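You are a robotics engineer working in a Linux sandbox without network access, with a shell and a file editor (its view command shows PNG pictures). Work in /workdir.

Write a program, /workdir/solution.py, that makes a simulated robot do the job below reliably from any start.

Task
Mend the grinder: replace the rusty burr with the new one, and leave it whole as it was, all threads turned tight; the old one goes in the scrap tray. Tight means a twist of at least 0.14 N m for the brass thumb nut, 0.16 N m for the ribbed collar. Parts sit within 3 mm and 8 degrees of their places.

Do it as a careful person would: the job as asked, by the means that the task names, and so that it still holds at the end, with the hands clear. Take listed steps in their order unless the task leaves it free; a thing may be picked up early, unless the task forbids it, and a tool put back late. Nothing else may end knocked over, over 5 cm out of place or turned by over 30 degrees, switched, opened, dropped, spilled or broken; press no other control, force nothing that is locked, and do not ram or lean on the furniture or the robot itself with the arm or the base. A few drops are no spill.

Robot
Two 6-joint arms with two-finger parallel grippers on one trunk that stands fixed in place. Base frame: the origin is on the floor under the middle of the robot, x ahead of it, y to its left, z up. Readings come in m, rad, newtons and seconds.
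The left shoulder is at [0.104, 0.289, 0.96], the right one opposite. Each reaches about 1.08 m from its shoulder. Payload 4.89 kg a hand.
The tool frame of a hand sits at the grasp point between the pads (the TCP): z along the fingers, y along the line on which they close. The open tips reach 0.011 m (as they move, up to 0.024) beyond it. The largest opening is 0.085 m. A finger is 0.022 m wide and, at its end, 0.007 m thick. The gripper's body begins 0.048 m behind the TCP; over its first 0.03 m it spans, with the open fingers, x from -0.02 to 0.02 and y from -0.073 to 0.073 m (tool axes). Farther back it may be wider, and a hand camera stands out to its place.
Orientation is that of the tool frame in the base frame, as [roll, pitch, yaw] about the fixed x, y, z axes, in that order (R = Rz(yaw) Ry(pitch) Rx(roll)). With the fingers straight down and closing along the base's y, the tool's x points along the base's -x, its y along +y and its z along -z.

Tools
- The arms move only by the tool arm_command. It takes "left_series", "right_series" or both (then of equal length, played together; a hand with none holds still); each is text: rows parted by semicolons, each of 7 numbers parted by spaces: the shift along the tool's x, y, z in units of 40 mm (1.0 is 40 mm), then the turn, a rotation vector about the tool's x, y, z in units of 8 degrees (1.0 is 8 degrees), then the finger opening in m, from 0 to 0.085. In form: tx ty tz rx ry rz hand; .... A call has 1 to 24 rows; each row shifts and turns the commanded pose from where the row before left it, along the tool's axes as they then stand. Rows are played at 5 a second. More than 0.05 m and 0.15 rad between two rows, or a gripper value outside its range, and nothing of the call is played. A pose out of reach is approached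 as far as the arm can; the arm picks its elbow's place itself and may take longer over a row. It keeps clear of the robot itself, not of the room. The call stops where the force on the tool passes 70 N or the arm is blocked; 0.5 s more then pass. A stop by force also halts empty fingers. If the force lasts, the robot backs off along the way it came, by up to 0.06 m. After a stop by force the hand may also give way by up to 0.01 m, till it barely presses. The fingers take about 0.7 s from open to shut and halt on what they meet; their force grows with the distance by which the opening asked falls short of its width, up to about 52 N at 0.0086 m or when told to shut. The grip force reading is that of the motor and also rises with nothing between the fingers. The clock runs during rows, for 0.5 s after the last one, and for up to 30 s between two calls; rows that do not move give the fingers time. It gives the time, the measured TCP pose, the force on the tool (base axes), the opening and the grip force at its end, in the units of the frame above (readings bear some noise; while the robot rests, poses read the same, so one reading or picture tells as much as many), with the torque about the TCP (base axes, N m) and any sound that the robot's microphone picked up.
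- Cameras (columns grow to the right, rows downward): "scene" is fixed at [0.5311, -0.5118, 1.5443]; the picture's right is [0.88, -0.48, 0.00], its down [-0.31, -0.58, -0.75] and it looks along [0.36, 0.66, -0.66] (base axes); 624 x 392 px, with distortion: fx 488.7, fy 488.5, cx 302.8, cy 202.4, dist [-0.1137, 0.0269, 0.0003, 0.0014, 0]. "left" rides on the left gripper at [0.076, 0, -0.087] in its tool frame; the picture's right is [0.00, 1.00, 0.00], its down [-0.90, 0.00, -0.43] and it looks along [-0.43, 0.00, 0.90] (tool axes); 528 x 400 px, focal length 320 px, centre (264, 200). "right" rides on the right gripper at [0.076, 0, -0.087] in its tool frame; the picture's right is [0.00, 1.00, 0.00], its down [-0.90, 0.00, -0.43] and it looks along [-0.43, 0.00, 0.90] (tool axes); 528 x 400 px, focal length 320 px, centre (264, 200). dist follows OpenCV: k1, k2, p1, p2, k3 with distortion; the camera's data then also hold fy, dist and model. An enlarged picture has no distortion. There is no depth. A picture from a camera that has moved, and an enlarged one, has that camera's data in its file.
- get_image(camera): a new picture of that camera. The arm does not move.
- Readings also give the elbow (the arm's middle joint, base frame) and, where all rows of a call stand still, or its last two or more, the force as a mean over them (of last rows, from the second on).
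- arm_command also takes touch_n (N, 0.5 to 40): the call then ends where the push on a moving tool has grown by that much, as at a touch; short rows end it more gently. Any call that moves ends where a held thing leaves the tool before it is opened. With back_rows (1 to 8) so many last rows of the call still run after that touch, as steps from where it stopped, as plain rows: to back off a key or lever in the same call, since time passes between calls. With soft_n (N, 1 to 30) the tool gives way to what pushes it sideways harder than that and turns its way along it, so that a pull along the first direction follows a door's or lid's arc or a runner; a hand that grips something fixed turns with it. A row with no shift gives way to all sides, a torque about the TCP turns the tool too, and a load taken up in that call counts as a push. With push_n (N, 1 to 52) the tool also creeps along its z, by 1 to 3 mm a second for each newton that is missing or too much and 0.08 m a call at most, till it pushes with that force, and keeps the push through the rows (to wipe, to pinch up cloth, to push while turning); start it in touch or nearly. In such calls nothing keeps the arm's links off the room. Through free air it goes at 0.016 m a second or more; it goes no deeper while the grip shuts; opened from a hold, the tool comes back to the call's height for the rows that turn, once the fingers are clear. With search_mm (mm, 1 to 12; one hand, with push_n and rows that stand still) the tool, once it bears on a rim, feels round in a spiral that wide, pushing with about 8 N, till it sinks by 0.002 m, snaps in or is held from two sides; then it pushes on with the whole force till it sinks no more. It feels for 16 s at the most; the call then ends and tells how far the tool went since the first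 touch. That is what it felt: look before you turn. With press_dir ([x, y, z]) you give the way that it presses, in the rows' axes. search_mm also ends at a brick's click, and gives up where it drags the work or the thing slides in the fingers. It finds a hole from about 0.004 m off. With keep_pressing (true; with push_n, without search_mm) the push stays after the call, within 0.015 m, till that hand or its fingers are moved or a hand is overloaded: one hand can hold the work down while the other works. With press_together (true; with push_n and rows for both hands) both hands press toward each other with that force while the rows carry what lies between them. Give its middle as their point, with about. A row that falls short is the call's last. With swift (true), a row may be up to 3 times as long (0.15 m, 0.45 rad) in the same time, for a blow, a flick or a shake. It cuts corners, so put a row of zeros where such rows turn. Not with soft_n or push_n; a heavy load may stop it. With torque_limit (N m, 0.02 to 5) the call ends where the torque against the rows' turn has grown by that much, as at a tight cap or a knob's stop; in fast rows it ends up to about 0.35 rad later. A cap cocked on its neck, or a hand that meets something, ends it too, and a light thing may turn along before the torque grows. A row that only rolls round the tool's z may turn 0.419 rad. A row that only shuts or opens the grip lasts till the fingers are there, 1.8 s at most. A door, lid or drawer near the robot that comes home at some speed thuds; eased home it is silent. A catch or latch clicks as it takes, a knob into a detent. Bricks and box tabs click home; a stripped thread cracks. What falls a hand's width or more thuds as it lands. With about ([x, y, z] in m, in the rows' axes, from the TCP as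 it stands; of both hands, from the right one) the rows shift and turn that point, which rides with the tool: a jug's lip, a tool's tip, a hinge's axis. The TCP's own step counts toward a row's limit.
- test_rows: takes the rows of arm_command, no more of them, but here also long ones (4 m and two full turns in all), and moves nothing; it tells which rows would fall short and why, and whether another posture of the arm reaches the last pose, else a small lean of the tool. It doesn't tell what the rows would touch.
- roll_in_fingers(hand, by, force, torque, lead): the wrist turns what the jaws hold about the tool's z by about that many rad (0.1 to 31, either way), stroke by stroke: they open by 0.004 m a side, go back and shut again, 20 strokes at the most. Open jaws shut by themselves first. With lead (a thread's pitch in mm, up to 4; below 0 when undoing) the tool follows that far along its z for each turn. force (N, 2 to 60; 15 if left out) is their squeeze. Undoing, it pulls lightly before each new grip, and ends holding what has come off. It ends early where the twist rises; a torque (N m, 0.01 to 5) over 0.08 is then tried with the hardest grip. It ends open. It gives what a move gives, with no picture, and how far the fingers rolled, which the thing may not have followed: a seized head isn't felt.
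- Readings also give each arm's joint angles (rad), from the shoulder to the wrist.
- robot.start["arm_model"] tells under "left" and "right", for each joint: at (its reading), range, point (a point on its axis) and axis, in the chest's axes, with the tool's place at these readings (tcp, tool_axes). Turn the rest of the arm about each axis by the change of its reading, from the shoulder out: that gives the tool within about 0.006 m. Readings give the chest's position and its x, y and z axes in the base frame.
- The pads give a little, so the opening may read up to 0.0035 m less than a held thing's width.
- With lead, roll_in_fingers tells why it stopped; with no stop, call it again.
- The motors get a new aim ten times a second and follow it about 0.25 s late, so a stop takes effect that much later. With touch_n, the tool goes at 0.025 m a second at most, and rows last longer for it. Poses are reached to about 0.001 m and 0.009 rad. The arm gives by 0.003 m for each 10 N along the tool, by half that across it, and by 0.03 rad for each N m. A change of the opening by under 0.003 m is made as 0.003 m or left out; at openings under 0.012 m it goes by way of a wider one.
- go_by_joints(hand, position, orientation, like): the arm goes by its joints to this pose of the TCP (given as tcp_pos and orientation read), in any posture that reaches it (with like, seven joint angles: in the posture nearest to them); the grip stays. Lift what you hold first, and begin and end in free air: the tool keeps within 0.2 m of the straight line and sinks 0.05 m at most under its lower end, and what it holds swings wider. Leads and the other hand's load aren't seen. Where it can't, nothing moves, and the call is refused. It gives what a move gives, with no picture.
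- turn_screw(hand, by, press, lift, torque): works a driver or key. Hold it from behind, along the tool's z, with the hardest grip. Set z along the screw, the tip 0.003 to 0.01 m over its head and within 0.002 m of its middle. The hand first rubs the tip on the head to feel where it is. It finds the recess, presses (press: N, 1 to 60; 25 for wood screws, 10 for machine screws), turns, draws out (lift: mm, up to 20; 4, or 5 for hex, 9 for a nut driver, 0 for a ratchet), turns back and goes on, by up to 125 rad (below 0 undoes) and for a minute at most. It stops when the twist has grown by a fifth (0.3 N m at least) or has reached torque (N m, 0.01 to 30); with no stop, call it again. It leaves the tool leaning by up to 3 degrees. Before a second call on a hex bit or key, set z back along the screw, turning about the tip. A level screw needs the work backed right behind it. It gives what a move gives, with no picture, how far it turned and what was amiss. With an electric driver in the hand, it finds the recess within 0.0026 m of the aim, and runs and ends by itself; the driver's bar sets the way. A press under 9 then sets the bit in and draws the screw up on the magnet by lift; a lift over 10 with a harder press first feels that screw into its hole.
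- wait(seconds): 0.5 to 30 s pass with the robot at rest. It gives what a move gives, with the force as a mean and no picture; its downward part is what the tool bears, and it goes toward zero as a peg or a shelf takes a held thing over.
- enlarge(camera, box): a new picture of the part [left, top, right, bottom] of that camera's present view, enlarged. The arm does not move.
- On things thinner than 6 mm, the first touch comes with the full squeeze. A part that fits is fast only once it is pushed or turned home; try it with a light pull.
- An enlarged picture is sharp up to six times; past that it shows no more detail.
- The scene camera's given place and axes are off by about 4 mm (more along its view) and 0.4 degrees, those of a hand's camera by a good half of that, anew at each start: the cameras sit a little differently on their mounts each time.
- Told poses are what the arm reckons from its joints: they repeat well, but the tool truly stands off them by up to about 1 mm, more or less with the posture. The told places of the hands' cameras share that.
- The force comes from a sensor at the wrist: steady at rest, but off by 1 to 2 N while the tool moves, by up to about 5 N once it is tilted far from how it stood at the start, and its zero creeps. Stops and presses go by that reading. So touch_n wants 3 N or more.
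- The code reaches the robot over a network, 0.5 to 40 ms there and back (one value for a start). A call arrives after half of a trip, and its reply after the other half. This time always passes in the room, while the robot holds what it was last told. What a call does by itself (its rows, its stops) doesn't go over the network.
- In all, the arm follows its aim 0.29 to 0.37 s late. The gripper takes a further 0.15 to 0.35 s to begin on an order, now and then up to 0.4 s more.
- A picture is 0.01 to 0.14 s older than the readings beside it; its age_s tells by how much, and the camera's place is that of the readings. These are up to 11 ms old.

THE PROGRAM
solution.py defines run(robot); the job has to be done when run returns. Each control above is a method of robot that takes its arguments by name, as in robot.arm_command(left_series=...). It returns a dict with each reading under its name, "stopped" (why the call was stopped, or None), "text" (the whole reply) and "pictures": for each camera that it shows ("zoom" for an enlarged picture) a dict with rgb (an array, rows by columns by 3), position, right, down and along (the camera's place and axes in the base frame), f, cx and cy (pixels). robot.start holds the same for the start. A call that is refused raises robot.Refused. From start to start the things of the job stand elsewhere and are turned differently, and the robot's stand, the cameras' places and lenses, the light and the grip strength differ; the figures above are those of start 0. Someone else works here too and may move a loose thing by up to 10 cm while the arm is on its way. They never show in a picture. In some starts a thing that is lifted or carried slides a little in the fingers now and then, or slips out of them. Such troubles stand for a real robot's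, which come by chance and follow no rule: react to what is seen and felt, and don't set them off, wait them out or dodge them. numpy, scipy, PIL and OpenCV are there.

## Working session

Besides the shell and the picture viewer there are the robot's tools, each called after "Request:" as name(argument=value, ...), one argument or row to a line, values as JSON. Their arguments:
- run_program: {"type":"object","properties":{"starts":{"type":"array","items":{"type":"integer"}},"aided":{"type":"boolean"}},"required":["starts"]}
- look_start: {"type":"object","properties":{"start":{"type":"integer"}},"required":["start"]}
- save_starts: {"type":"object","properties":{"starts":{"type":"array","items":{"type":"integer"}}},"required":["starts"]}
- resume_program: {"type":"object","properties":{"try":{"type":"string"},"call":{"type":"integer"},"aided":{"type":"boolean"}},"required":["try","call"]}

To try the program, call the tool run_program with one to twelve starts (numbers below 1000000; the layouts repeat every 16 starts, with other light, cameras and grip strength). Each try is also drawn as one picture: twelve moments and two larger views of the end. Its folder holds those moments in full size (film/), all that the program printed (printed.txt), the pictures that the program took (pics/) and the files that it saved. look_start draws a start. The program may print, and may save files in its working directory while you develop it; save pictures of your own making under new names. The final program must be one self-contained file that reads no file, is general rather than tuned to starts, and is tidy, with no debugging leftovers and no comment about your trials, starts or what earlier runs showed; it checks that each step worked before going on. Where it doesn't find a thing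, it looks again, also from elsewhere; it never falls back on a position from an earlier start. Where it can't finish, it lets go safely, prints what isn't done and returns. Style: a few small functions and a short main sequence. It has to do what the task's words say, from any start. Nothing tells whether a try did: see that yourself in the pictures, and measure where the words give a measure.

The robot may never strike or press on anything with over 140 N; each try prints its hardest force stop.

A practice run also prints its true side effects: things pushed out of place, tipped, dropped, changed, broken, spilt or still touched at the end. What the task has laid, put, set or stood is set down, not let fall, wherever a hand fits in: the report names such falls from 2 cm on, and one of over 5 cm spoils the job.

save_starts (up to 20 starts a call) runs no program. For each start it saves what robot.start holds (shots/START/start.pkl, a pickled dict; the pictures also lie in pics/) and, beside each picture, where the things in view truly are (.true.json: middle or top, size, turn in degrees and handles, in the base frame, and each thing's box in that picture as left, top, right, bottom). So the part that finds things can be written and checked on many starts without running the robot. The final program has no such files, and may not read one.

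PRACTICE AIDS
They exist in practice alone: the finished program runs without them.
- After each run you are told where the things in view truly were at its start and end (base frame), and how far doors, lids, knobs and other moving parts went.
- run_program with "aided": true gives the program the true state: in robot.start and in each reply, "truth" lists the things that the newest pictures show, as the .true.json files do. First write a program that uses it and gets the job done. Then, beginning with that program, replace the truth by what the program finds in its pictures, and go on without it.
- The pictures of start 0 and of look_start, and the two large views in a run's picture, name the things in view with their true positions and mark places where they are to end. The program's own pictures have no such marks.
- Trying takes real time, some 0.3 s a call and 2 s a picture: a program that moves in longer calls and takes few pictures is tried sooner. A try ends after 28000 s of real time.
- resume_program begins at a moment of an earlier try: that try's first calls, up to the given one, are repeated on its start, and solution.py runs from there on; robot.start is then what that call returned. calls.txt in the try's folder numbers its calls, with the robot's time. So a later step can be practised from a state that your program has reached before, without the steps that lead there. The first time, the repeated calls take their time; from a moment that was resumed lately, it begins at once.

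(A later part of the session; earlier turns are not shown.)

```bash
cd /workdir; head -110 runs/015_start3/printed.txt | cut -c1-200
```

```text
[3 5s] calibrate left True [-0.96  1.24 -0.86]
[6 7s]     no lid [ 673.09 -102.34  846.5 ] share 0.21
[7 7s]     no lid [655.49  23.26 846.5 ] share 0.24
[8 7s]     no lid [ 684.29 -103.14  846.5 ] share 0.33
[9 7s]     no lid [ 689.09 -105.54  846.5 ] share 0.31
[10 7s] sought lid [654.58  33.84 934.27] share 0.87
[15 10s]     no new burr [663.38  66.64 770.  ] share 0.41
[16 10s]     no new burr [1028.18  -62.96  770.  ] share 0.30
[17 10s]     no new burr [1079.38 -178.16  770.  ] share 0.26
[18 10s]     no new burr [ 763.38 -169.36  770.  ] share 0.24
[19 10s]     no new burr [582.58  48.24 865.  ] share 0.47
[20 10s]     no new burr [748.18  45.84 865.  ] share 0.16
[21 10s]     no new burr [676.98  89.84 865.  ] share 0.27
[22 10s]     no new burr [648.18  82.64 865.  ] share 0.44
[23 10s]     no new burr [579.38  48.24 868.  ] share 0.39
[24 10s]     no new burr [744.18  45.04 868.  ] share 0.22
[25 10s]     no new burr [672.98  89.04 868.  ] share 0.32
[26 10s]     no new burr [644.98  81.84 868.  ] share 0.37
[29 14s] sought new burr [654.98 110.73 769.49] share 0.62
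[29 14s] ===== put_aside lid
[33 19s]     no lid [654.58  33.84 935.5 ] share 0.33
[33 19s] located lid [650.87  32.48 935.92] sl 1.1 share 0.97 vs expected [-3.71 -1.37  0.42] err [ -0.13   0.48 -19.08] yaw -115.4 true -115.0 tilt 0 SEATED G -115.4
[37 26s]   took lid tilt 0 op 0.0228 ff 50.2
[42 32s]   hold lid in tool [ 0.31 -0.1  26.88] changed [0. 0. 0.] turn 0.0 share 0.86 op 0.0228 ff 49.8
[44 35s]   lower gap 0.4 F [-0.3, 0.0, 1.2] True
[48 39s] located lid [ 614.94 -116.27  749.17] sl 0.8 share 1.00 vs expected [ 0.07 -0.14  0.25] err [ -0.06  -0.27 -18.83] yaw -115.4 true -115.0 tilt 0  G -115.4
[51 44s]   took lid tilt 0 op 0.0228 ff 49.7
[54 47s]   hold lid in tool [-0.26 -0.02 26.63] changed [0. 0. 0.] turn 0.0 share 0.84 op 0.0228 ff 49.7
[56 50s]   lower gap 0.8 F [-0.7, 0.4, 1.1] True
[60 54s] located lid [ 634.59 -116.99  748.85] sl 0.9 share 1.00 vs expected [-0.35 -0.42 -0.41] err [ -0.41   0.01 -19.15] yaw -115.4 true -115.0 tilt 0  G -115.4
[60 54s] ===== put_aside hopper
[65 61s] located hopper [650.28  32.78 935.4 ] sl 0.1 share 1.00 vs expected [-0.59  0.3   1.4 ] err [-0.72  0.78  1.4 ] yaw -115.4 true -115.0 tilt 0 SEATED G -115.2
[69 68s]   took hopper tilt 0 op 0.0037 ff 45.2
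[74 74s]   hold hopper in tool [  0.03 -39.53  -1.05] changed [0.46 0.15 0.65] turn 0.6 share 0.70 op 0.0037 ff 45.5
[76 78s]   lower gap 0.7 F [-0.2, 0.4, 1.4] True
[80 81s] located hopper [600.93 182.42 811.32] sl 0.1 share 1.00 vs expected [-0.4  -0.18  0.57] err [-0.07  0.42  1.32] yaw -115.4 true -116.0 tilt 0  G -115.2
[80 81s] ===== put_aside collar
[85 88s] located collar [650.25  33.19 877.4 ] sl 0.2 share 0.97 vs expected [-0.02  0.41  1.  ] err [-0.75  1.19  1.4 ] yaw -115.2 true -115.0 tilt 0 SEATED G -115.8
[88 163s]   roll -31 rolled -15.533 z 0.8777 F [0.0, 0.5, 0.0] 
[89 197s]   roll -31 rolled -6.283 z 0.8846 F [-0.6, 0.3, -0.4] it has come off its thread and is still held
[91 200s]   took collar tilt 0 op 0.0581 ff 49.5
[97 210s]   hold collar in tool [-0. -0. -4.] changed [ 0.55 -0.1   2.29] turn 0.8 share 0.86 op 0.0581 ff 49.1
[99 214s]   lower gap 1.1 F [-0.3, 0.6, 0.1] True
[103 217s] located collar [759.75 183.18 778.37] sl 0.1 share 0.93 vs expected [-0.38  0.6   0.26] err [-0.25  0.18  1.37] yaw -114.8 true -115.0 tilt 0  G -115.8
[106 223s]   took collar tilt 0 op 0.0561 ff 49.2
[109 225s]   hold collar in tool [-0.31 -0.09 -4.47] changed [0. 0. 0.] turn 0.0 share 0.86 op 0.0561 ff 49.1
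[111 229s]   lower gap 1.2 F [-1.1, 0.2, 2.0] True
[115 232s] located collar [760.09 183.67 778.32] sl 0.1 share 0.92 vs expected [0.05 0.4  0.15] err [-0.91  0.67  1.32] yaw -114.8 true -115.0 tilt 0  G -115.8
[118 238s]   took collar tilt 0 op 0.0561 ff 48.5
[121 240s]   hold collar in tool [-0.37  0.38 -4.42] changed [0. 0. 0.] turn 0.0 share 0.85 op 0.0561 ff 48.2
[123 244s]   lower gap 1.3 F [-0.5, 0.7, 0.7] True
[127 247s] located collar [759.65 182.72 778.26] sl 0.1 share 0.93 vs expected [-0.14 -0.15 -0.06] err [-0.35  0.72  1.26] yaw -115.0 true -115.0 tilt 0  G -115.8
[127 247s] ===== put_aside ring burr
[132 254s] located ring burr [650.86  32.43 860.16] sl 0.3 share 0.77 vs expected [ 0.61 -0.76  0.16] err [-0.14  0.43  0.16] yaw -115.2 true -115.0 tilt 0 SEATED G -115.6
[136 263s]   took ring burr tilt 0 op 0.0408 ff 49.5
[141 269s]   hold ring burr in tool [ 0.15 -0.01 12.74] changed [0. 0. 0.] turn 0.0 share 0.91 op 0.0408 ff 49.0
[143 272s]   lower gap -0.2 F [0.1, 0.5, 0.2] True
[147 276s] located ring burr [880.24  14.13 765.24] sl 0.3 share 0.93 vs expected [-0.46  0.17  0.48] err [0.24 0.13 0.24] yaw -115.7 true -116.0 tilt 0  G -115.6
[147 276s] ===== put_aside thumb nut
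[152 284s] located thumb nut [650.75  32.7  879.76] sl 0.3 share 0.91 vs expected [-0.11  0.27  0.76] err [-0.25  0.7   0.76] yaw -115.6 true -115.0 tilt 0 SEATED G -115.6
[155 358s]   roll -31 rolled -15.533 z 0.8957 F [-0.8, 0.3, 0.0] 
[156 424s]   roll -31 rolled -12.566 z 0.8981 F [-0.7, 0.7, 0.3] 
[157 487s]   roll -31 rolled -12.566 z 0.9048 F [-1.0, 0.7, -0.2] it has come off its thread and is still held
[159 489s]   took thumb nut tilt 0 op 0.0207 ff 50.0
[165 499s]   hold thumb nut in tool [-0.   -0.   11.93] changed [-0.96 -0.04  4.  ] turn 1.2 share 0.90 op 0.0207 ff 50.0
[167 502s]   lower gap -1.0 F [-0.8, 0.7, 0.8] True
[171 506s] located thumb nut [869.23 103.68 754.26] sl 0.1 share 0.98 vs expected [-0.8   0.63  1.21] err [ 0.23 -0.32  0.26] yaw -115.5 true -115.0 tilt 0  G -115.6
[174 511s]   took thumb nut tilt 0 op 0.0204 ff 50.1
[177 513s]   hold thumb nut in tool [ 0.29  0.34 11.64] changed [0. 0. 0.] turn 0.0 share 0.84 op 0.0204 ff 49.8
[179 516s]   lower gap 0.3 F [-1.0, 0.7, 1.1] True
[183 520s] located thumb nut [870.49 101.95 754.21] sl 0.2 share 0.98 vs expected [-0.55 -0.33 -0.04] err [-0.51 -0.05  0.21] yaw -115.5 true -115.0 tilt 0  G -115.6
[183 520s] ===== scrap rusty burr
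[188 527s] located rusty burr [650.66  32.53 865.51] sl 0.0 share 0.94 vs expected [-0.09 -0.17  0.51] err [-0.34  0.53  0.51] yaw -115.5 true -115.0 tilt 0 SEATED G -115.4
[192 535s]   took rusty burr tilt 5 op 0.0167 ff 50.3
[198 542s]   hold rusty burr in tool [-0.85  0.58 11.42] changed [0. 0. 0.] turn 0.0 share 0.57 op 0.0167 ff 50.0
[200 544s]   lower gap 0.7 F [-1.3, 1.3, 1.3] True
[204 548s] located rusty burr [ 789.08 -149.49  774.25] sl 0.2 share 0.97 vs expected [-0.4  -0.21 -0.46] err [0.08 0.51 0.25] yaw -134.8 true -135.0 tilt 0  G -115.4
[204 548s] ===== mount new burr
[208 554s]     no new burr [654.98 110.73 769.49] share 0.04
[212 558s] sought new burr [663.05  67.06 774.42] share 0.59
[215 563s]     no new burr [663.05  67.06 774.42] share 0.04
[217 567s]     no new burr [663.05  67.06 774.42] share 0.02
[221 572s] sought new burr [663.34  66.13 774.29] share 0.56
[224 577s]     no new burr [663.34  66.13 774.29] share 0.01
[228 580s] sought new burr [663.16  66.41 773.8 ] share 0.60
the new burr cannot be made out
[228 580s] RECOVER holding None [0.381, -0.0171, 1.1276] ff 0.0
[233 587s]     no new burr [663.16  66.41 773.8 ] share 0.02
[237 591s] sought new burr [663.57  66.43 774.62] share 0.65
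[240 596s]     no new burr [663.57  66.43 774.62] share 0.03
[242 600s]     no new burr [663.57  66.43 774.62] share 0.06
[246 605s] sought new burr [657.75  69.02 774.03] share 0.63
[249 610s]     no new burr [657.75  69.02 774.03] share 0.03
[253 614s] sought new burr [656.8   68.3  774.08] share 0.63
the new burr cannot be made out
[253 614s] RECOVER holding None [0.381, -0.0168, 1.1279] ff 0.1
[258 620s]     no new burr [656.8   68.3  774.08] share 0.04
[262 624s] sought new burr [657.79  68.57 773.97] share 0.59
[265 629s]     no new burr [657.79  68.57 773.97] share 0.01
[267 631s]     no new burr [657.79  68.57 773.97] share 0.21
[271 635s]     no new burr [656.26  69.33 770.  ] share 0.37
[272 635s]     no new burr [685.06  39.73 770.  ] share 0.19
[273 635s]     no new burr [849.06  99.73 770.  ] share 0.31
[274 635s]     no new burr [760.26 177.33 770.  ] share 0.15
[275 635s]     no new burr [576.26  50.93 865.  ] share 0.38
[276 635s]     no new burr [744.26   7.73 865.  ] share 0.21
[277 635s]     no new burr [655.46 134.93 865.  ] share 0.24
[278 635s]     no new burr [ 658.66 -113.07  865.  ] share 0.24
[279 635s]     no new burr [573.06  50.13 868.  ] share 0.28
[280 635s]     no new burr [740.26   7.73 868.  ] share 0.30
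```

```bash
cd /workdir; ls; ls dev runs; wc -l dev/main.py dev/hook.py; sed -n 1,420p dev/main.py
```

```text
dev
pics
runs
shots
solution.py
start0
dev:
ba.pkl
ba.py
dims.py
dims2.py
dims3.py
e1.py
fing.py
hook.py
last.sh
lib.py
m.py
main.py
mont.py
o.png
o2.png
scene0.png
scene1.png
scene2.png
scene3.png
t1.py
t2.py
t3.py
t4.py
t5.py
t6.py
vis.py

runs:
002_start0
003_start0
004_start0
005_start0
006_start0
007_start0
008_start0
009_start0
010_start0
011_start0
012_start0
013_start0
014_start0
014_start1
014_start10
014_start12
014_start13
014_start14
014_start2
014_start3
014_start4
014_start6
014_start7
014_start9
015_start1
015_start3
015_start4
  859 dev/main.py
   68 dev/hook.py
  927 total
"""Mends the coffee grinder: strips it to its shaft, swaps the burr and builds it up again.

Poses are 4x4 matrices in the base frame. A part's pose lies in the middle of its top face.
"""
import itertools
from dataclasses import dataclass

import cv2
import numpy as np
from numpy.linalg import inv, norm
from scipy.spatial.transform import Rotation

TABLE = 0.74            # height of the bench top
BODY_TOP = 0.098        # the grinder's housing, over the bench
STUD_TOP = 0.136        # the tip of its shaft, over the bench
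TRAY_FLOOR = 0.004
TRAY_SIZE = np.array([0.130, 0.104])
WIDE_OPEN = 0.085
TRIES = 6


class Mishap(Exception):
    """A step went wrong, and may be tried again."""


# ---------------------------------------------------------------- geometry

def frame(shift=(0, 0, 0), turn=(0, 0, 0)):
    pose = np.eye(4)
    pose[:3, :3], pose[:3, 3] = Rotation.from_rotvec(turn).as_matrix(), shift
    return pose


def upright(place, yaw=0.0):
    return frame(place, (0, 0, yaw))


def downward(yaw, tilt):
    """The tool with its fingers down and its camera behind them, leaning toward yaw by tilt."""
    return frame(turn=(0, 0, yaw)) @ frame(turn=(0, np.pi - tilt, 0))


def raised(pose, by):
    return frame((0, 0, by)) @ pose


def apply(pose, points):
    return points @ pose[:3, :3].T + pose[:3, 3]


def heading(pose):
    return np.arctan2(pose[1, 0], pose[0, 0])


def slant(pose):
    return np.arccos(min(1.0, abs(pose[2, 2])))


def wrap(angle):
    return (angle + np.pi) % (2 * np.pi) - np.pi


def circle(radius, centre=(0, 0, 0), count=60):
    """Outlines are arrays of short strokes, each a pair of points."""
    angles = np.arange(count)[:, None] * 2 * np.pi / count + [0, 0.001]
    return centre + radius * np.stack([np.cos(angles), np.sin(angles), 0 * angles], -1)


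def line(start, end, count=10):
    shares = np.linspace(0, 1, count)[:, None, None] + [[0], [0.001]]
    return start + shares * np.subtract(end, start)


def repeated(outline, times):
    return np.vstack([apply(upright((0, 0, 0), 2 * np.pi * k / times), outline) for k in range(times)])


# ---------------------------------------------------------------- the things

@dataclass(eq=False)
class Part:
    name: str
    outline: np.ndarray         # the round edges of its top face
    radius: float
    height: float               # from its foot to its top face
    seat: float                 # its top face over the bench, when fitted
    width: float = 0.0          # between the pads
    depth: float = 0.0          # of the fingertips under its top face
    aside: float = 0.0          # of the grip from its axis
    ways: int = 4               # in how many turned positions it may be fitted
    key: np.ndarray = None      # the edges that show how it is turned
    brown: bool = False
    pitch: float = 0.0          # of its thread
    travel: float = 0.0         # from the thread's start to its seat
    twist: float = 0.0          # what counts as tight, N m
    tight: bool = False
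    pose: np.ndarray = None


def make_parts():
    """The bare neck, the stack on it from the bottom up, and the new burr."""
    hole = repeated(line((0.00442, -0.0035, 0), (0.00442, 0.0035, 0)), 4)
    lug = [(0.0208, -0.004, -0.011), (0.024, -0.004, -0.011), (0.024, 0.004, -0.011), (0.0208, 0.004, -0.011)]
    lugs = repeated(np.vstack([line(a, b, 5) for a, b in zip(lug, lug[1:])]), 2)
    burr = dict(outline=circle(0.0088), radius=0.0135, height=0.030, seat=0.125, width=0.017, depth=0.013, key=hole)
    return [
        Part('neck', np.vstack([circle(0.0236), circle(0.0218)]), 0.025, 0.011, 0.1088),
        Part('rusty burr', brown=True, **burr),
        Part('thumb nut', np.vstack([circle(0.0105), circle(0.0033, count=30)]), 0.011, 0.014, 0.139,
             width=0.0205, depth=0.012, brown=True, pitch=0.001, travel=0.0064, twist=0.14),
        Part('ring burr', np.vstack([circle(0.0204), circle(0.0153)]), 0.024, 0.025, 0.120,
             width=0.039, depth=0.008, ways=2, key=lugs),
        Part('collar', np.vstack([circle(0.0287), circle(0.0223, (0, 0, -0.0014))]), 0.029, 0.037, 0.1364,
             width=0.056, depth=0.022, pitch=0.002, travel=0.005, twist=0.16),
        Part('hopper', np.vstack([circle(0.0416), circle(0.0386)]), 0.042, 0.070, 0.194,
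             width=0.005, depth=0.025, aside=0.040, ways=1, brown=True),
        Part('lid', circle(0.0429, count=120), 0.043, 0.0085, 0.1955, width=0.023, depth=-0.003, ways=1),
        Part('new burr', **burr),
    ]


BUTTON = (0, -0.048, BODY_TOP)      # in the grinder's frame, which lies on its axis, at the bench
FINGERTIPS = np.vstack([line(np.multiply(a, (1, side, 1)), np.multiply(b, (1, side, 1)))
                        for side in (1, -1) for a, b in (
                            ((0.0097, 0.0445, 0.0092), (0.0097, 0.048, 0.0092)),
                            ((-0.006, 0.0427, 0.011), (0.007, 0.0427, 0.011)),
                            ((-0.011, 0.0427, 0.004), (-0.011, 0.0427, -0.008)),
                            ((0.011, 0.0491, 0.007), (0.011, 0.0491, 0.001)))])
CAMERA = frame((0.076, 0, -0.087), (0, -0.4438, 0)) @ frame(turn=(0, 0, np.pi / 2))


# ---------------------------------------------------------------- pictures

def sample(image, pixels):
    pixels = pixels.astype(np.float32) - 0.5
    return cv2.remap(image, pixels[..., 0], pixels[..., 1], cv2.INTER_LINEAR, borderValue=(np.nan,) * 3)


def edge_field(image, blur):
    """Per pixel, the direction across an edge as a doubled angle; near zero where there is none."""
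    down, right = np.nan_to_num(np.gradient(cv2.GaussianBlur(image, (0, 0), blur), axis=(0, 1)))
    field = ((right + 1j * down) ** 2).sum(2) / ((right ** 2 + down ** 2).sum(2) + (1.6 / blur) ** 2)
    return np.dstack([field.real, field.imag]).astype(np.float32)


def crossing(strokes):
    """What edge_field holds where an edge runs along these flat strokes."""
    along = (strokes[..., 1, :2] - strokes[..., 0, :2]) @ [1, 1j]
    doubled = -(along / abs(along)) ** 2
    return np.stack([doubled.real, doubled.imag], -1)


class View:
    """A picture, with the pose of the camera that took it."""

    def __init__(self, picture, camera):
        self.camera, self.focal = camera, picture['f']
        self.centre = np.array([picture['cx'], picture['cy']])
        self.rgb = cv2.GaussianBlur(picture['rgb'].astype(np.float32), (0, 0), 1.0)

    def pixel(self, points):
        seen = apply(inv(self.camera), points)
        return self.centre + self.focal * seen[..., :2] / seen[..., 2:]

    def scale(self, pose):
        """Pixels per metre at this pose."""
        return self.focal / norm(pose[:3, 3] - self.camera[:3, 3])

    def plan(self, centre, half, cell):
        """A level grid of points round centre, and their colours."""
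        steps = np.arange(-round(half / cell), round(half / cell) + 1) * cell
        points = centre + np.stack(np.broadcast_arrays(steps[None], steps[:, None], 0), -1)
        return points, sample(self.rgb, self.pixel(points))

    def search(self, outline, centre, spread, count):
        """The likeliest places of a level, round outline within spread of centre."""
        size = abs(outline[..., :2]).max()
        cell = np.clip(spread / 40, 0.0003, 0.0008)
        points, colours = self.plan(centre, spread + size + 4 * cell, cell)
        field, half = edge_field(colours, 0.8), int(size / cell) + 2
        kernel = np.zeros((2 * half + 1, 2 * half + 1, 2), np.float32)
        columns, rows = np.round(outline[:, 0, :2].T / cell).astype(int) + half
        np.add.at(kernel, (rows, columns), crossing(outline) / len(outline))
        score = sum(cv2.filter2D(field[..., k], -1, kernel[..., k], borderType=cv2.BORDER_CONSTANT) for k in (0, 1))
        peaks = (score == cv2.dilate(score, np.ones((9, 9)))) & (score > 0.3)
        return points[peaks][np.argsort(-score[peaks])[:count]]

    def sweep(self, outline, pose, spans):
        """The best of a grid of poses: so far each way along and about the axes of this one."""
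        step, lever = 0.0006, norm(outline, axis=2).max()
        counts = 2 * np.ceil(np.multiply(spans, [1, 1, 1, lever, lever, lever]) / step).astype(int) + 1
        grid = np.array(list(itertools.product(*(np.linspace(-s, s, n) for s, n in zip(spans, counts)))))
        turned = np.einsum('gij,nkj->gnki', Rotation.from_rotvec(grid[:, 3:]).as_matrix(), outline)
        strokes = self.pixel(apply(pose, turned + grid[:, None, None, :3]))
        field = edge_field(self.rgb, max(0.5, 0.4 * step * self.scale(pose)))
        score = np.nan_to_num(sample(field, strokes[:, :, 0]) * crossing(strokes)).sum(2).mean(1)
        return pose @ frame(*np.split(grid[score.argmax()], 2))

    def edges(self, strokes, reach):
        """For each stroke: the nearest strong edge within reach (pixels), its normal and its contrast."""
        pixels = self.pixel(strokes)
        along = pixels[:, 1] - pixels[:, 0]
        along /= norm(along, axis=1, keepdims=True)
        normal, steps = along[:, ::-1] * [1, -1], np.arange(-int(reach) - 3, int(reach) + 4)
        across = pixels[:, :1] + normal[:, None] * steps[:, None]
        profile = sum(sample(self.rgb, across + k * along[:, None]) for k in (-2, 0, 2)) / 3
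        slope = np.nan_to_num(norm(profile[:, 2:] - profile[:, :-2], axis=2))
        left, middle, right, steps = slope[:, :-2], slope[:, 1:-1], slope[:, 2:], steps[2:-2]
        peaks = middle * (middle >= np.maximum(left, right))
        best = np.arange(len(strokes)), (peaks * np.exp(-0.5 * (steps / reach) ** 2)).argmax(1)
        between = 0.5 * (left - right)[best] / np.minimum((left + right - 2 * middle)[best], -1e-6)
        return pixels[:, 0] + normal * (steps[best[1]] + between.clip(-1, 1))[:, None], normal, peaks[best]

    def fit(self, outline, pose, slack):
        """Snaps an outline to the edges, with this slack along and about its axes.

        Gives the pose and the share of the outline that lies on an edge.
        """
        change, scale, stiffness = np.zeros(6), self.scale(pose), np.maximum(slack, 1e-5) ** -2.0

        def misses(change):
            placed = apply(pose @ frame(*np.split(change, 2)), outline[:, 0])
            return ((self.pixel(placed) - found) * normal).sum(1) / scale

        for reach in (0.001, 0.0007, 0.0005):
            found, normal, contrast = self.edges(apply(pose @ frame(*np.split(change, 2)), outline), reach * scale)
            for width in reach / np.array([2, 3, 4]):
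                miss = misses(change)
                slopes = np.array([misses(change + nudge) - miss for nudge in 1e-5 * np.eye(6)]) / 1e-5
                weights = (np.minimum(contrast / 5, 1) / (1 + (miss / width) ** 2) / 0.0003) ** 2
                change -= np.linalg.solve(slopes * weights @ slopes.T + np.diag(stiffness),
                                          slopes @ (weights * miss) + stiffness * change)
        near = max(0.0002, 0.5 / scale, 0.005 * np.ptp(outline[..., 0]))
        return pose @ frame(*np.split(change, 2)), np.mean((abs(misses(change)) < near) & (contrast > 2))

    def shows(self, part, guess):
        """The pose of the part if it is about at guess, else None."""
        pose, share = self.fit(part.outline, guess, (0.005, 0.005, 0.005, 0.05, 0.05, 0))
        if part.key is not None:
            pose = self.sweep(part.key, pose, (0, 0, 0, 0, 0, np.pi / part.ways))
            pose, share = self.fit(np.vstack([part.outline, part.key]), pose, (0.005, 0.005, 0.005, 0.05, 0.05, 0.1))
        face = apply(pose, 0.95 * part.outline[None, :60, 0])
        red, _, blue = np.median(np.nan_to_num(sample(self.rgb, self.pixel(face)))[0], axis=0)
        return pose if share > 0.5 and (red > 1.4 * blue) == part.brown else None


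def find_grinder(picture):
    """Roughly where the grinder stands: the largest red patch in a picture of the scene camera."""
    red, green, blue = np.moveaxis(cv2.GaussianBlur(picture['rgb'].astype(np.float32), (0, 0), 1.0), 2, 0)
    mask = cv2.morphologyEx(np.uint8(red > 2 * np.maximum(green, blue) + 8), cv2.MORPH_OPEN, np.ones((3, 3)))
    count, _, stats, middles = cv2.connectedComponentsWithStats(mask)
    if count < 2 or stats[1:, cv2.CC_STAT_AREA].max() < 400:
        return None
    lens = np.array([[picture['f'], 0, picture['cx']], [0, picture.get('fy', picture['f']), picture['cy']], [0, 0, 1]])
    middle = middles[1 + stats[1:, cv2.CC_STAT_AREA].argmax()]
    x, y = cv2.undistortPoints(middle[None, None], lens, picture.get('dist')).ravel()
    ray = x * picture['right'] + y * picture['down'] + picture['along']
    place = picture['position'] + ray * (TABLE + 0.7 * BODY_TOP - picture['position'][2]) / ray[2]
    return upright((*place[:2], TABLE), -np.pi / 2)


def find_heading(view, grinder):
    """The grinder's pose, turned to fit the straight edges of its red housing and the place of its button."""
    def redness(colours):
        return (colours[..., 0] - colours[..., 1]) / (colours[..., 0] + colours[..., 1] + 30)

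    _, colours = view.plan(grinder[:3, 3] + (0, 0, BODY_TOP), 0.11, 0.001)
    down, right = np.nan_to_num(np.gradient(cv2.GaussianBlur(redness(colours), (0, 0), 2.0)))
    slope = (right + 1j * down)[np.hypot(right, down) > 0.02]
    yaws = np.radians(np.arange(0, 90, 0.2))
    votes = np.exp(30 * (np.cos(4 * (np.angle(slope) - yaws[:, None])) - 1)) @ abs(slope) ** 2

    def button(pose):
        disc, ring = (np.nan_to_num(redness(sample(view.rgb, view.pixel(apply(pose, circle(radius, BUTTON)))))).mean()
                      for radius in (0.003, 0.013))
        return ring - disc + 0.05 * np.cos(heading(pose) - heading(grinder))

    return max((upright(grinder[:3, 3], yaws[votes.argmax()] + k * np.pi / 2) for k in range(4)), key=button)


def find_tray(view, centre):
    """The pose of the scrap tray's floor: a yellow rectangle of the right size, seen whole."""
    points, colours = view.plan((*centre[:2], TABLE + 0.02), 0.5, 0.002)
    red, green, blue = np.moveaxis(np.nan_to_num(colours), 2, 0)
    yellow = np.uint8((green > 2.2 * blue + 5) & (red > green) & (red < 1.7 * green))
    for contour in cv2.findContours(yellow, cv2.RETR_EXTERNAL, cv2.CHAIN_APPROX_SIMPLE)[0]:
        middle, sides, angle = cv2.minAreaRect(contour)
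        if abs(0.002 * np.sort(sides)[::-1] - TRAY_SIZE).max() < 0.018:
            place = points[0, 0, :2] + 0.002 * np.array(middle)
            return upright((*place, TABLE + TRAY_FLOOR), np.radians(angle + 90 * (sides[1] > sides[0])))
    return None


def find_room(view, centre):
    """Places on the bench, each with its distance from all that is not bare green bench."""
    points, colours = view.plan((*centre[:2], TABLE), 0.4, 0.002)
    tint = np.log(np.nan_to_num(colours) + 4)
    tint -= tint.mean(2, keepdims=True)
    green = tint[..., 1] - tint[..., 0] > 0.08
    bare = np.pad(np.uint8(norm(tint - np.median(tint[green], axis=0), axis=2) < 0.09), 1)
    rim = max(cv2.findContours(bare, cv2.RETR_EXTERNAL, cv2.CHAIN_APPROX_SIMPLE)[0], key=cv2.contourArea)
    bench = cv2.fillConvexPoly(0 * bare, cv2.convexHull(rim), 1)
    to_things, to_rim = (0.002 * cv2.distanceTransform(mask, cv2.DIST_L2, 5)[1:-1, 1:-1] for mask in (bare, bench))
    room = np.minimum(to_things, to_rim - 0.018)
    return points[::5, ::5].reshape(-1, 3), room[::5, ::5].ravel()


# ---------------------------------------------------------------- the arm

def fingertip(opening):
    """How far the fingertips reach beyond the TCP."""
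    return np.interp(opening, (0.02, 0.039, 0.056, 0.085), (0.024, 0.0215, 0.018, 0.011))


def hull(opening):
    """Points on the fingers, their links, the gripper's body and the camera, in the tool frame."""
    half = opening / 2
    boxes = ((0, 0.011, half + 0.008, fingertip(opening)), (0, 0.018, half + 0.02, -0.015),
             (0, 0.02, half + 0.032, -0.03), (0, 0.04, 0.073, -0.06), (0.08, 0.03, 0.035, -0.06))
    return np.array([(x + dx * i, dy * j, z) for x, dx, dy, z in boxes for i in (-1, 0, 1) for j in (-1, -0.5, 0.5, 1)])


class Hand:
    """One arm, with its gripper and its camera."""

    def __init__(self, robot, side):
        self.robot, self.side, self.mount = robot, side, CAMERA
        self.shoulder = np.array([0.06, 0.42 if side == 'left' else -0.42, 0.96])
        self.opening, self.part, self.hold = WIDE_OPEN, None, None
        self.note(robot.start, True)

    def note(self, reply, aimless=False):
        self.reply = reply
        self.pose = frame(self.read('tcp_pos'), Rotation.from_euler('xyz', self.read('orientation')).as_rotvec())
        if aimless or reply['stopped']:
            self.aim = self.pose
        return reply['stopped'] or ''

    def read(self, name):
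        return self.reply[f'{self.side}_{name}']

    def bearing(self, pose):
        x, y, _ = pose[:3, 3] - self.shoulder
        return np.arctan2(y, x)

    def reaches(self, pose):
        x, y, z = apply(pose, np.array([0, 0, -0.242])) - self.shoulder
        lean = np.arctan2(pose[:2, 2] @ (x, y) / np.hypot(x, y), -pose[2, 2])
        out = np.sqrt(max(0.0, x * x + y * y - 0.133 ** 2))
        return np.hypot(out - 0.0997 * np.cos(lean), z - 0.0997 * np.sin(lean)) < 0.812

    def eased(self, pose):
        """The pose, leaning outward as far as it takes to reach it."""
        bearing, pose = self.bearing(pose), pose.copy()
        lean = frame(turn=0.03 * np.array([np.sin(bearing), -np.cos(bearing), 0]))[:3, :3]
        while not self.reaches(pose) and slant(pose) < 0.9:
            pose[:3, :3] = lean @ pose[:3, :3]
        return pose

    def play(self, goal, step, rest=0, **options):
        """Goes straight to goal in rows of at most step; gives why it was stopped, if it was."""
        shift, turn = (inv(self.aim) @ goal)[:3, 3], Rotation.from_matrix((inv(self.aim) @ goal)[:3, :3]).as_rotvec()
        count = int(max(norm(shift) / step, norm(turn) / min(0.14, 4 * step))) + 1
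        rows = [(*(shift @ frame(turn=turn * k / count)[:3, :3] / count / 0.04), *np.degrees(turn / count) / 8)
                for k in range(count)] + [(0,) * 6] * rest
        self.aim = goal
        for first in range(0, len(rows), 24):
            series = '; '.join(' '.join(f'{v:.6f}' for v in (*row, self.opening)) for row in rows[first:first + 24])
            stop = self.note(self.robot.arm_command(**{f'{self.side}_series': series}, **options))
            if stop:
                break
        if self.part and ('left the tool' in stop or self.read('opening') < self.part.width - 0.004):
            lost, self.part = self.part, None
            raise Mishap(f'the {lost.name} slipped out of the fingers')
        return stop

    def move(self, goal, rest=0):
        stop = self.play(goal, 0.03 if self.part else 0.045, rest)
        if stop:
            raise Mishap(stop)

    def feel(self, goal, force=5):
        """Goes slowly to goal; tells whether it met something on the way."""
        return bool(self.play(goal, 0.005, touch_n=force))

    def set_fingers(self, opening):
        self.opening = opening
        self.play(self.aim, 0.01)

    def roll(self, **how):
        stop = self.note(self.robot.roll_in_fingers(hand=self.side, **how), True)
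        return stop, abs(self.reply.get('fingers rolled', 0))

    def travel(self, goal, level):
        """Goes to goal by a way on which the TCP crosses the bench no lower than level."""
        if self.aim[2, 3] < level - 0.002:
            self.move(self.eased(raised(self.aim, level - self.aim[2, 3])))
        wrist = self.read('joint angles')[-1]
        if abs(wrist - Rotation.from_matrix((inv(self.aim) @ goal)[:3, :3]).as_rotvec()[2]) > 2.4:
            self.move(self.eased(self.aim @ frame(turn=(0, 0, wrist))))
        if goal[2, 3] < level - 0.002:
            self.move(self.eased(raised(goal, level - goal[2, 3])))
        self.move(self.eased(goal), rest=2)

    def look(self, pose=None, radius=None):
        """A picture; enlarged round pose, if one is given."""
        camera = self.pose @ self.mount
        if pose is None:
            return View(self.robot.get_image(camera=self.side)['pictures'][self.side], camera)
        whole = self.robot.start['pictures'][self.side]
        view, size = View(whole, camera), np.array(whole['rgb'].shape[1::-1]) / 2
        half = size * np.clip(radius * view.scale(pose) / size[1], 1 / 6, 0.9)
        middle = view.pixel(pose[:3, 3]).clip(half, 2 * size - half)
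        box = [int(v) for v in (*(middle - half), *(middle + half))]
        return View(self.robot.enlarge(camera=self.side, box=box)['pictures']['zoom'], camera)

    def calibrate(self, view):
        """Finds how the camera sits on its mount, from a view of the wide open fingers."""
        seen = view.sweep(FINGERTIPS, self.pose, (0.005, 0.005, 0.006, 0, 0, 0))
        seen, share = view.fit(FINGERTIPS, seen, (0.005, 0.005, 0.005, 0, 0, 0.004))
```

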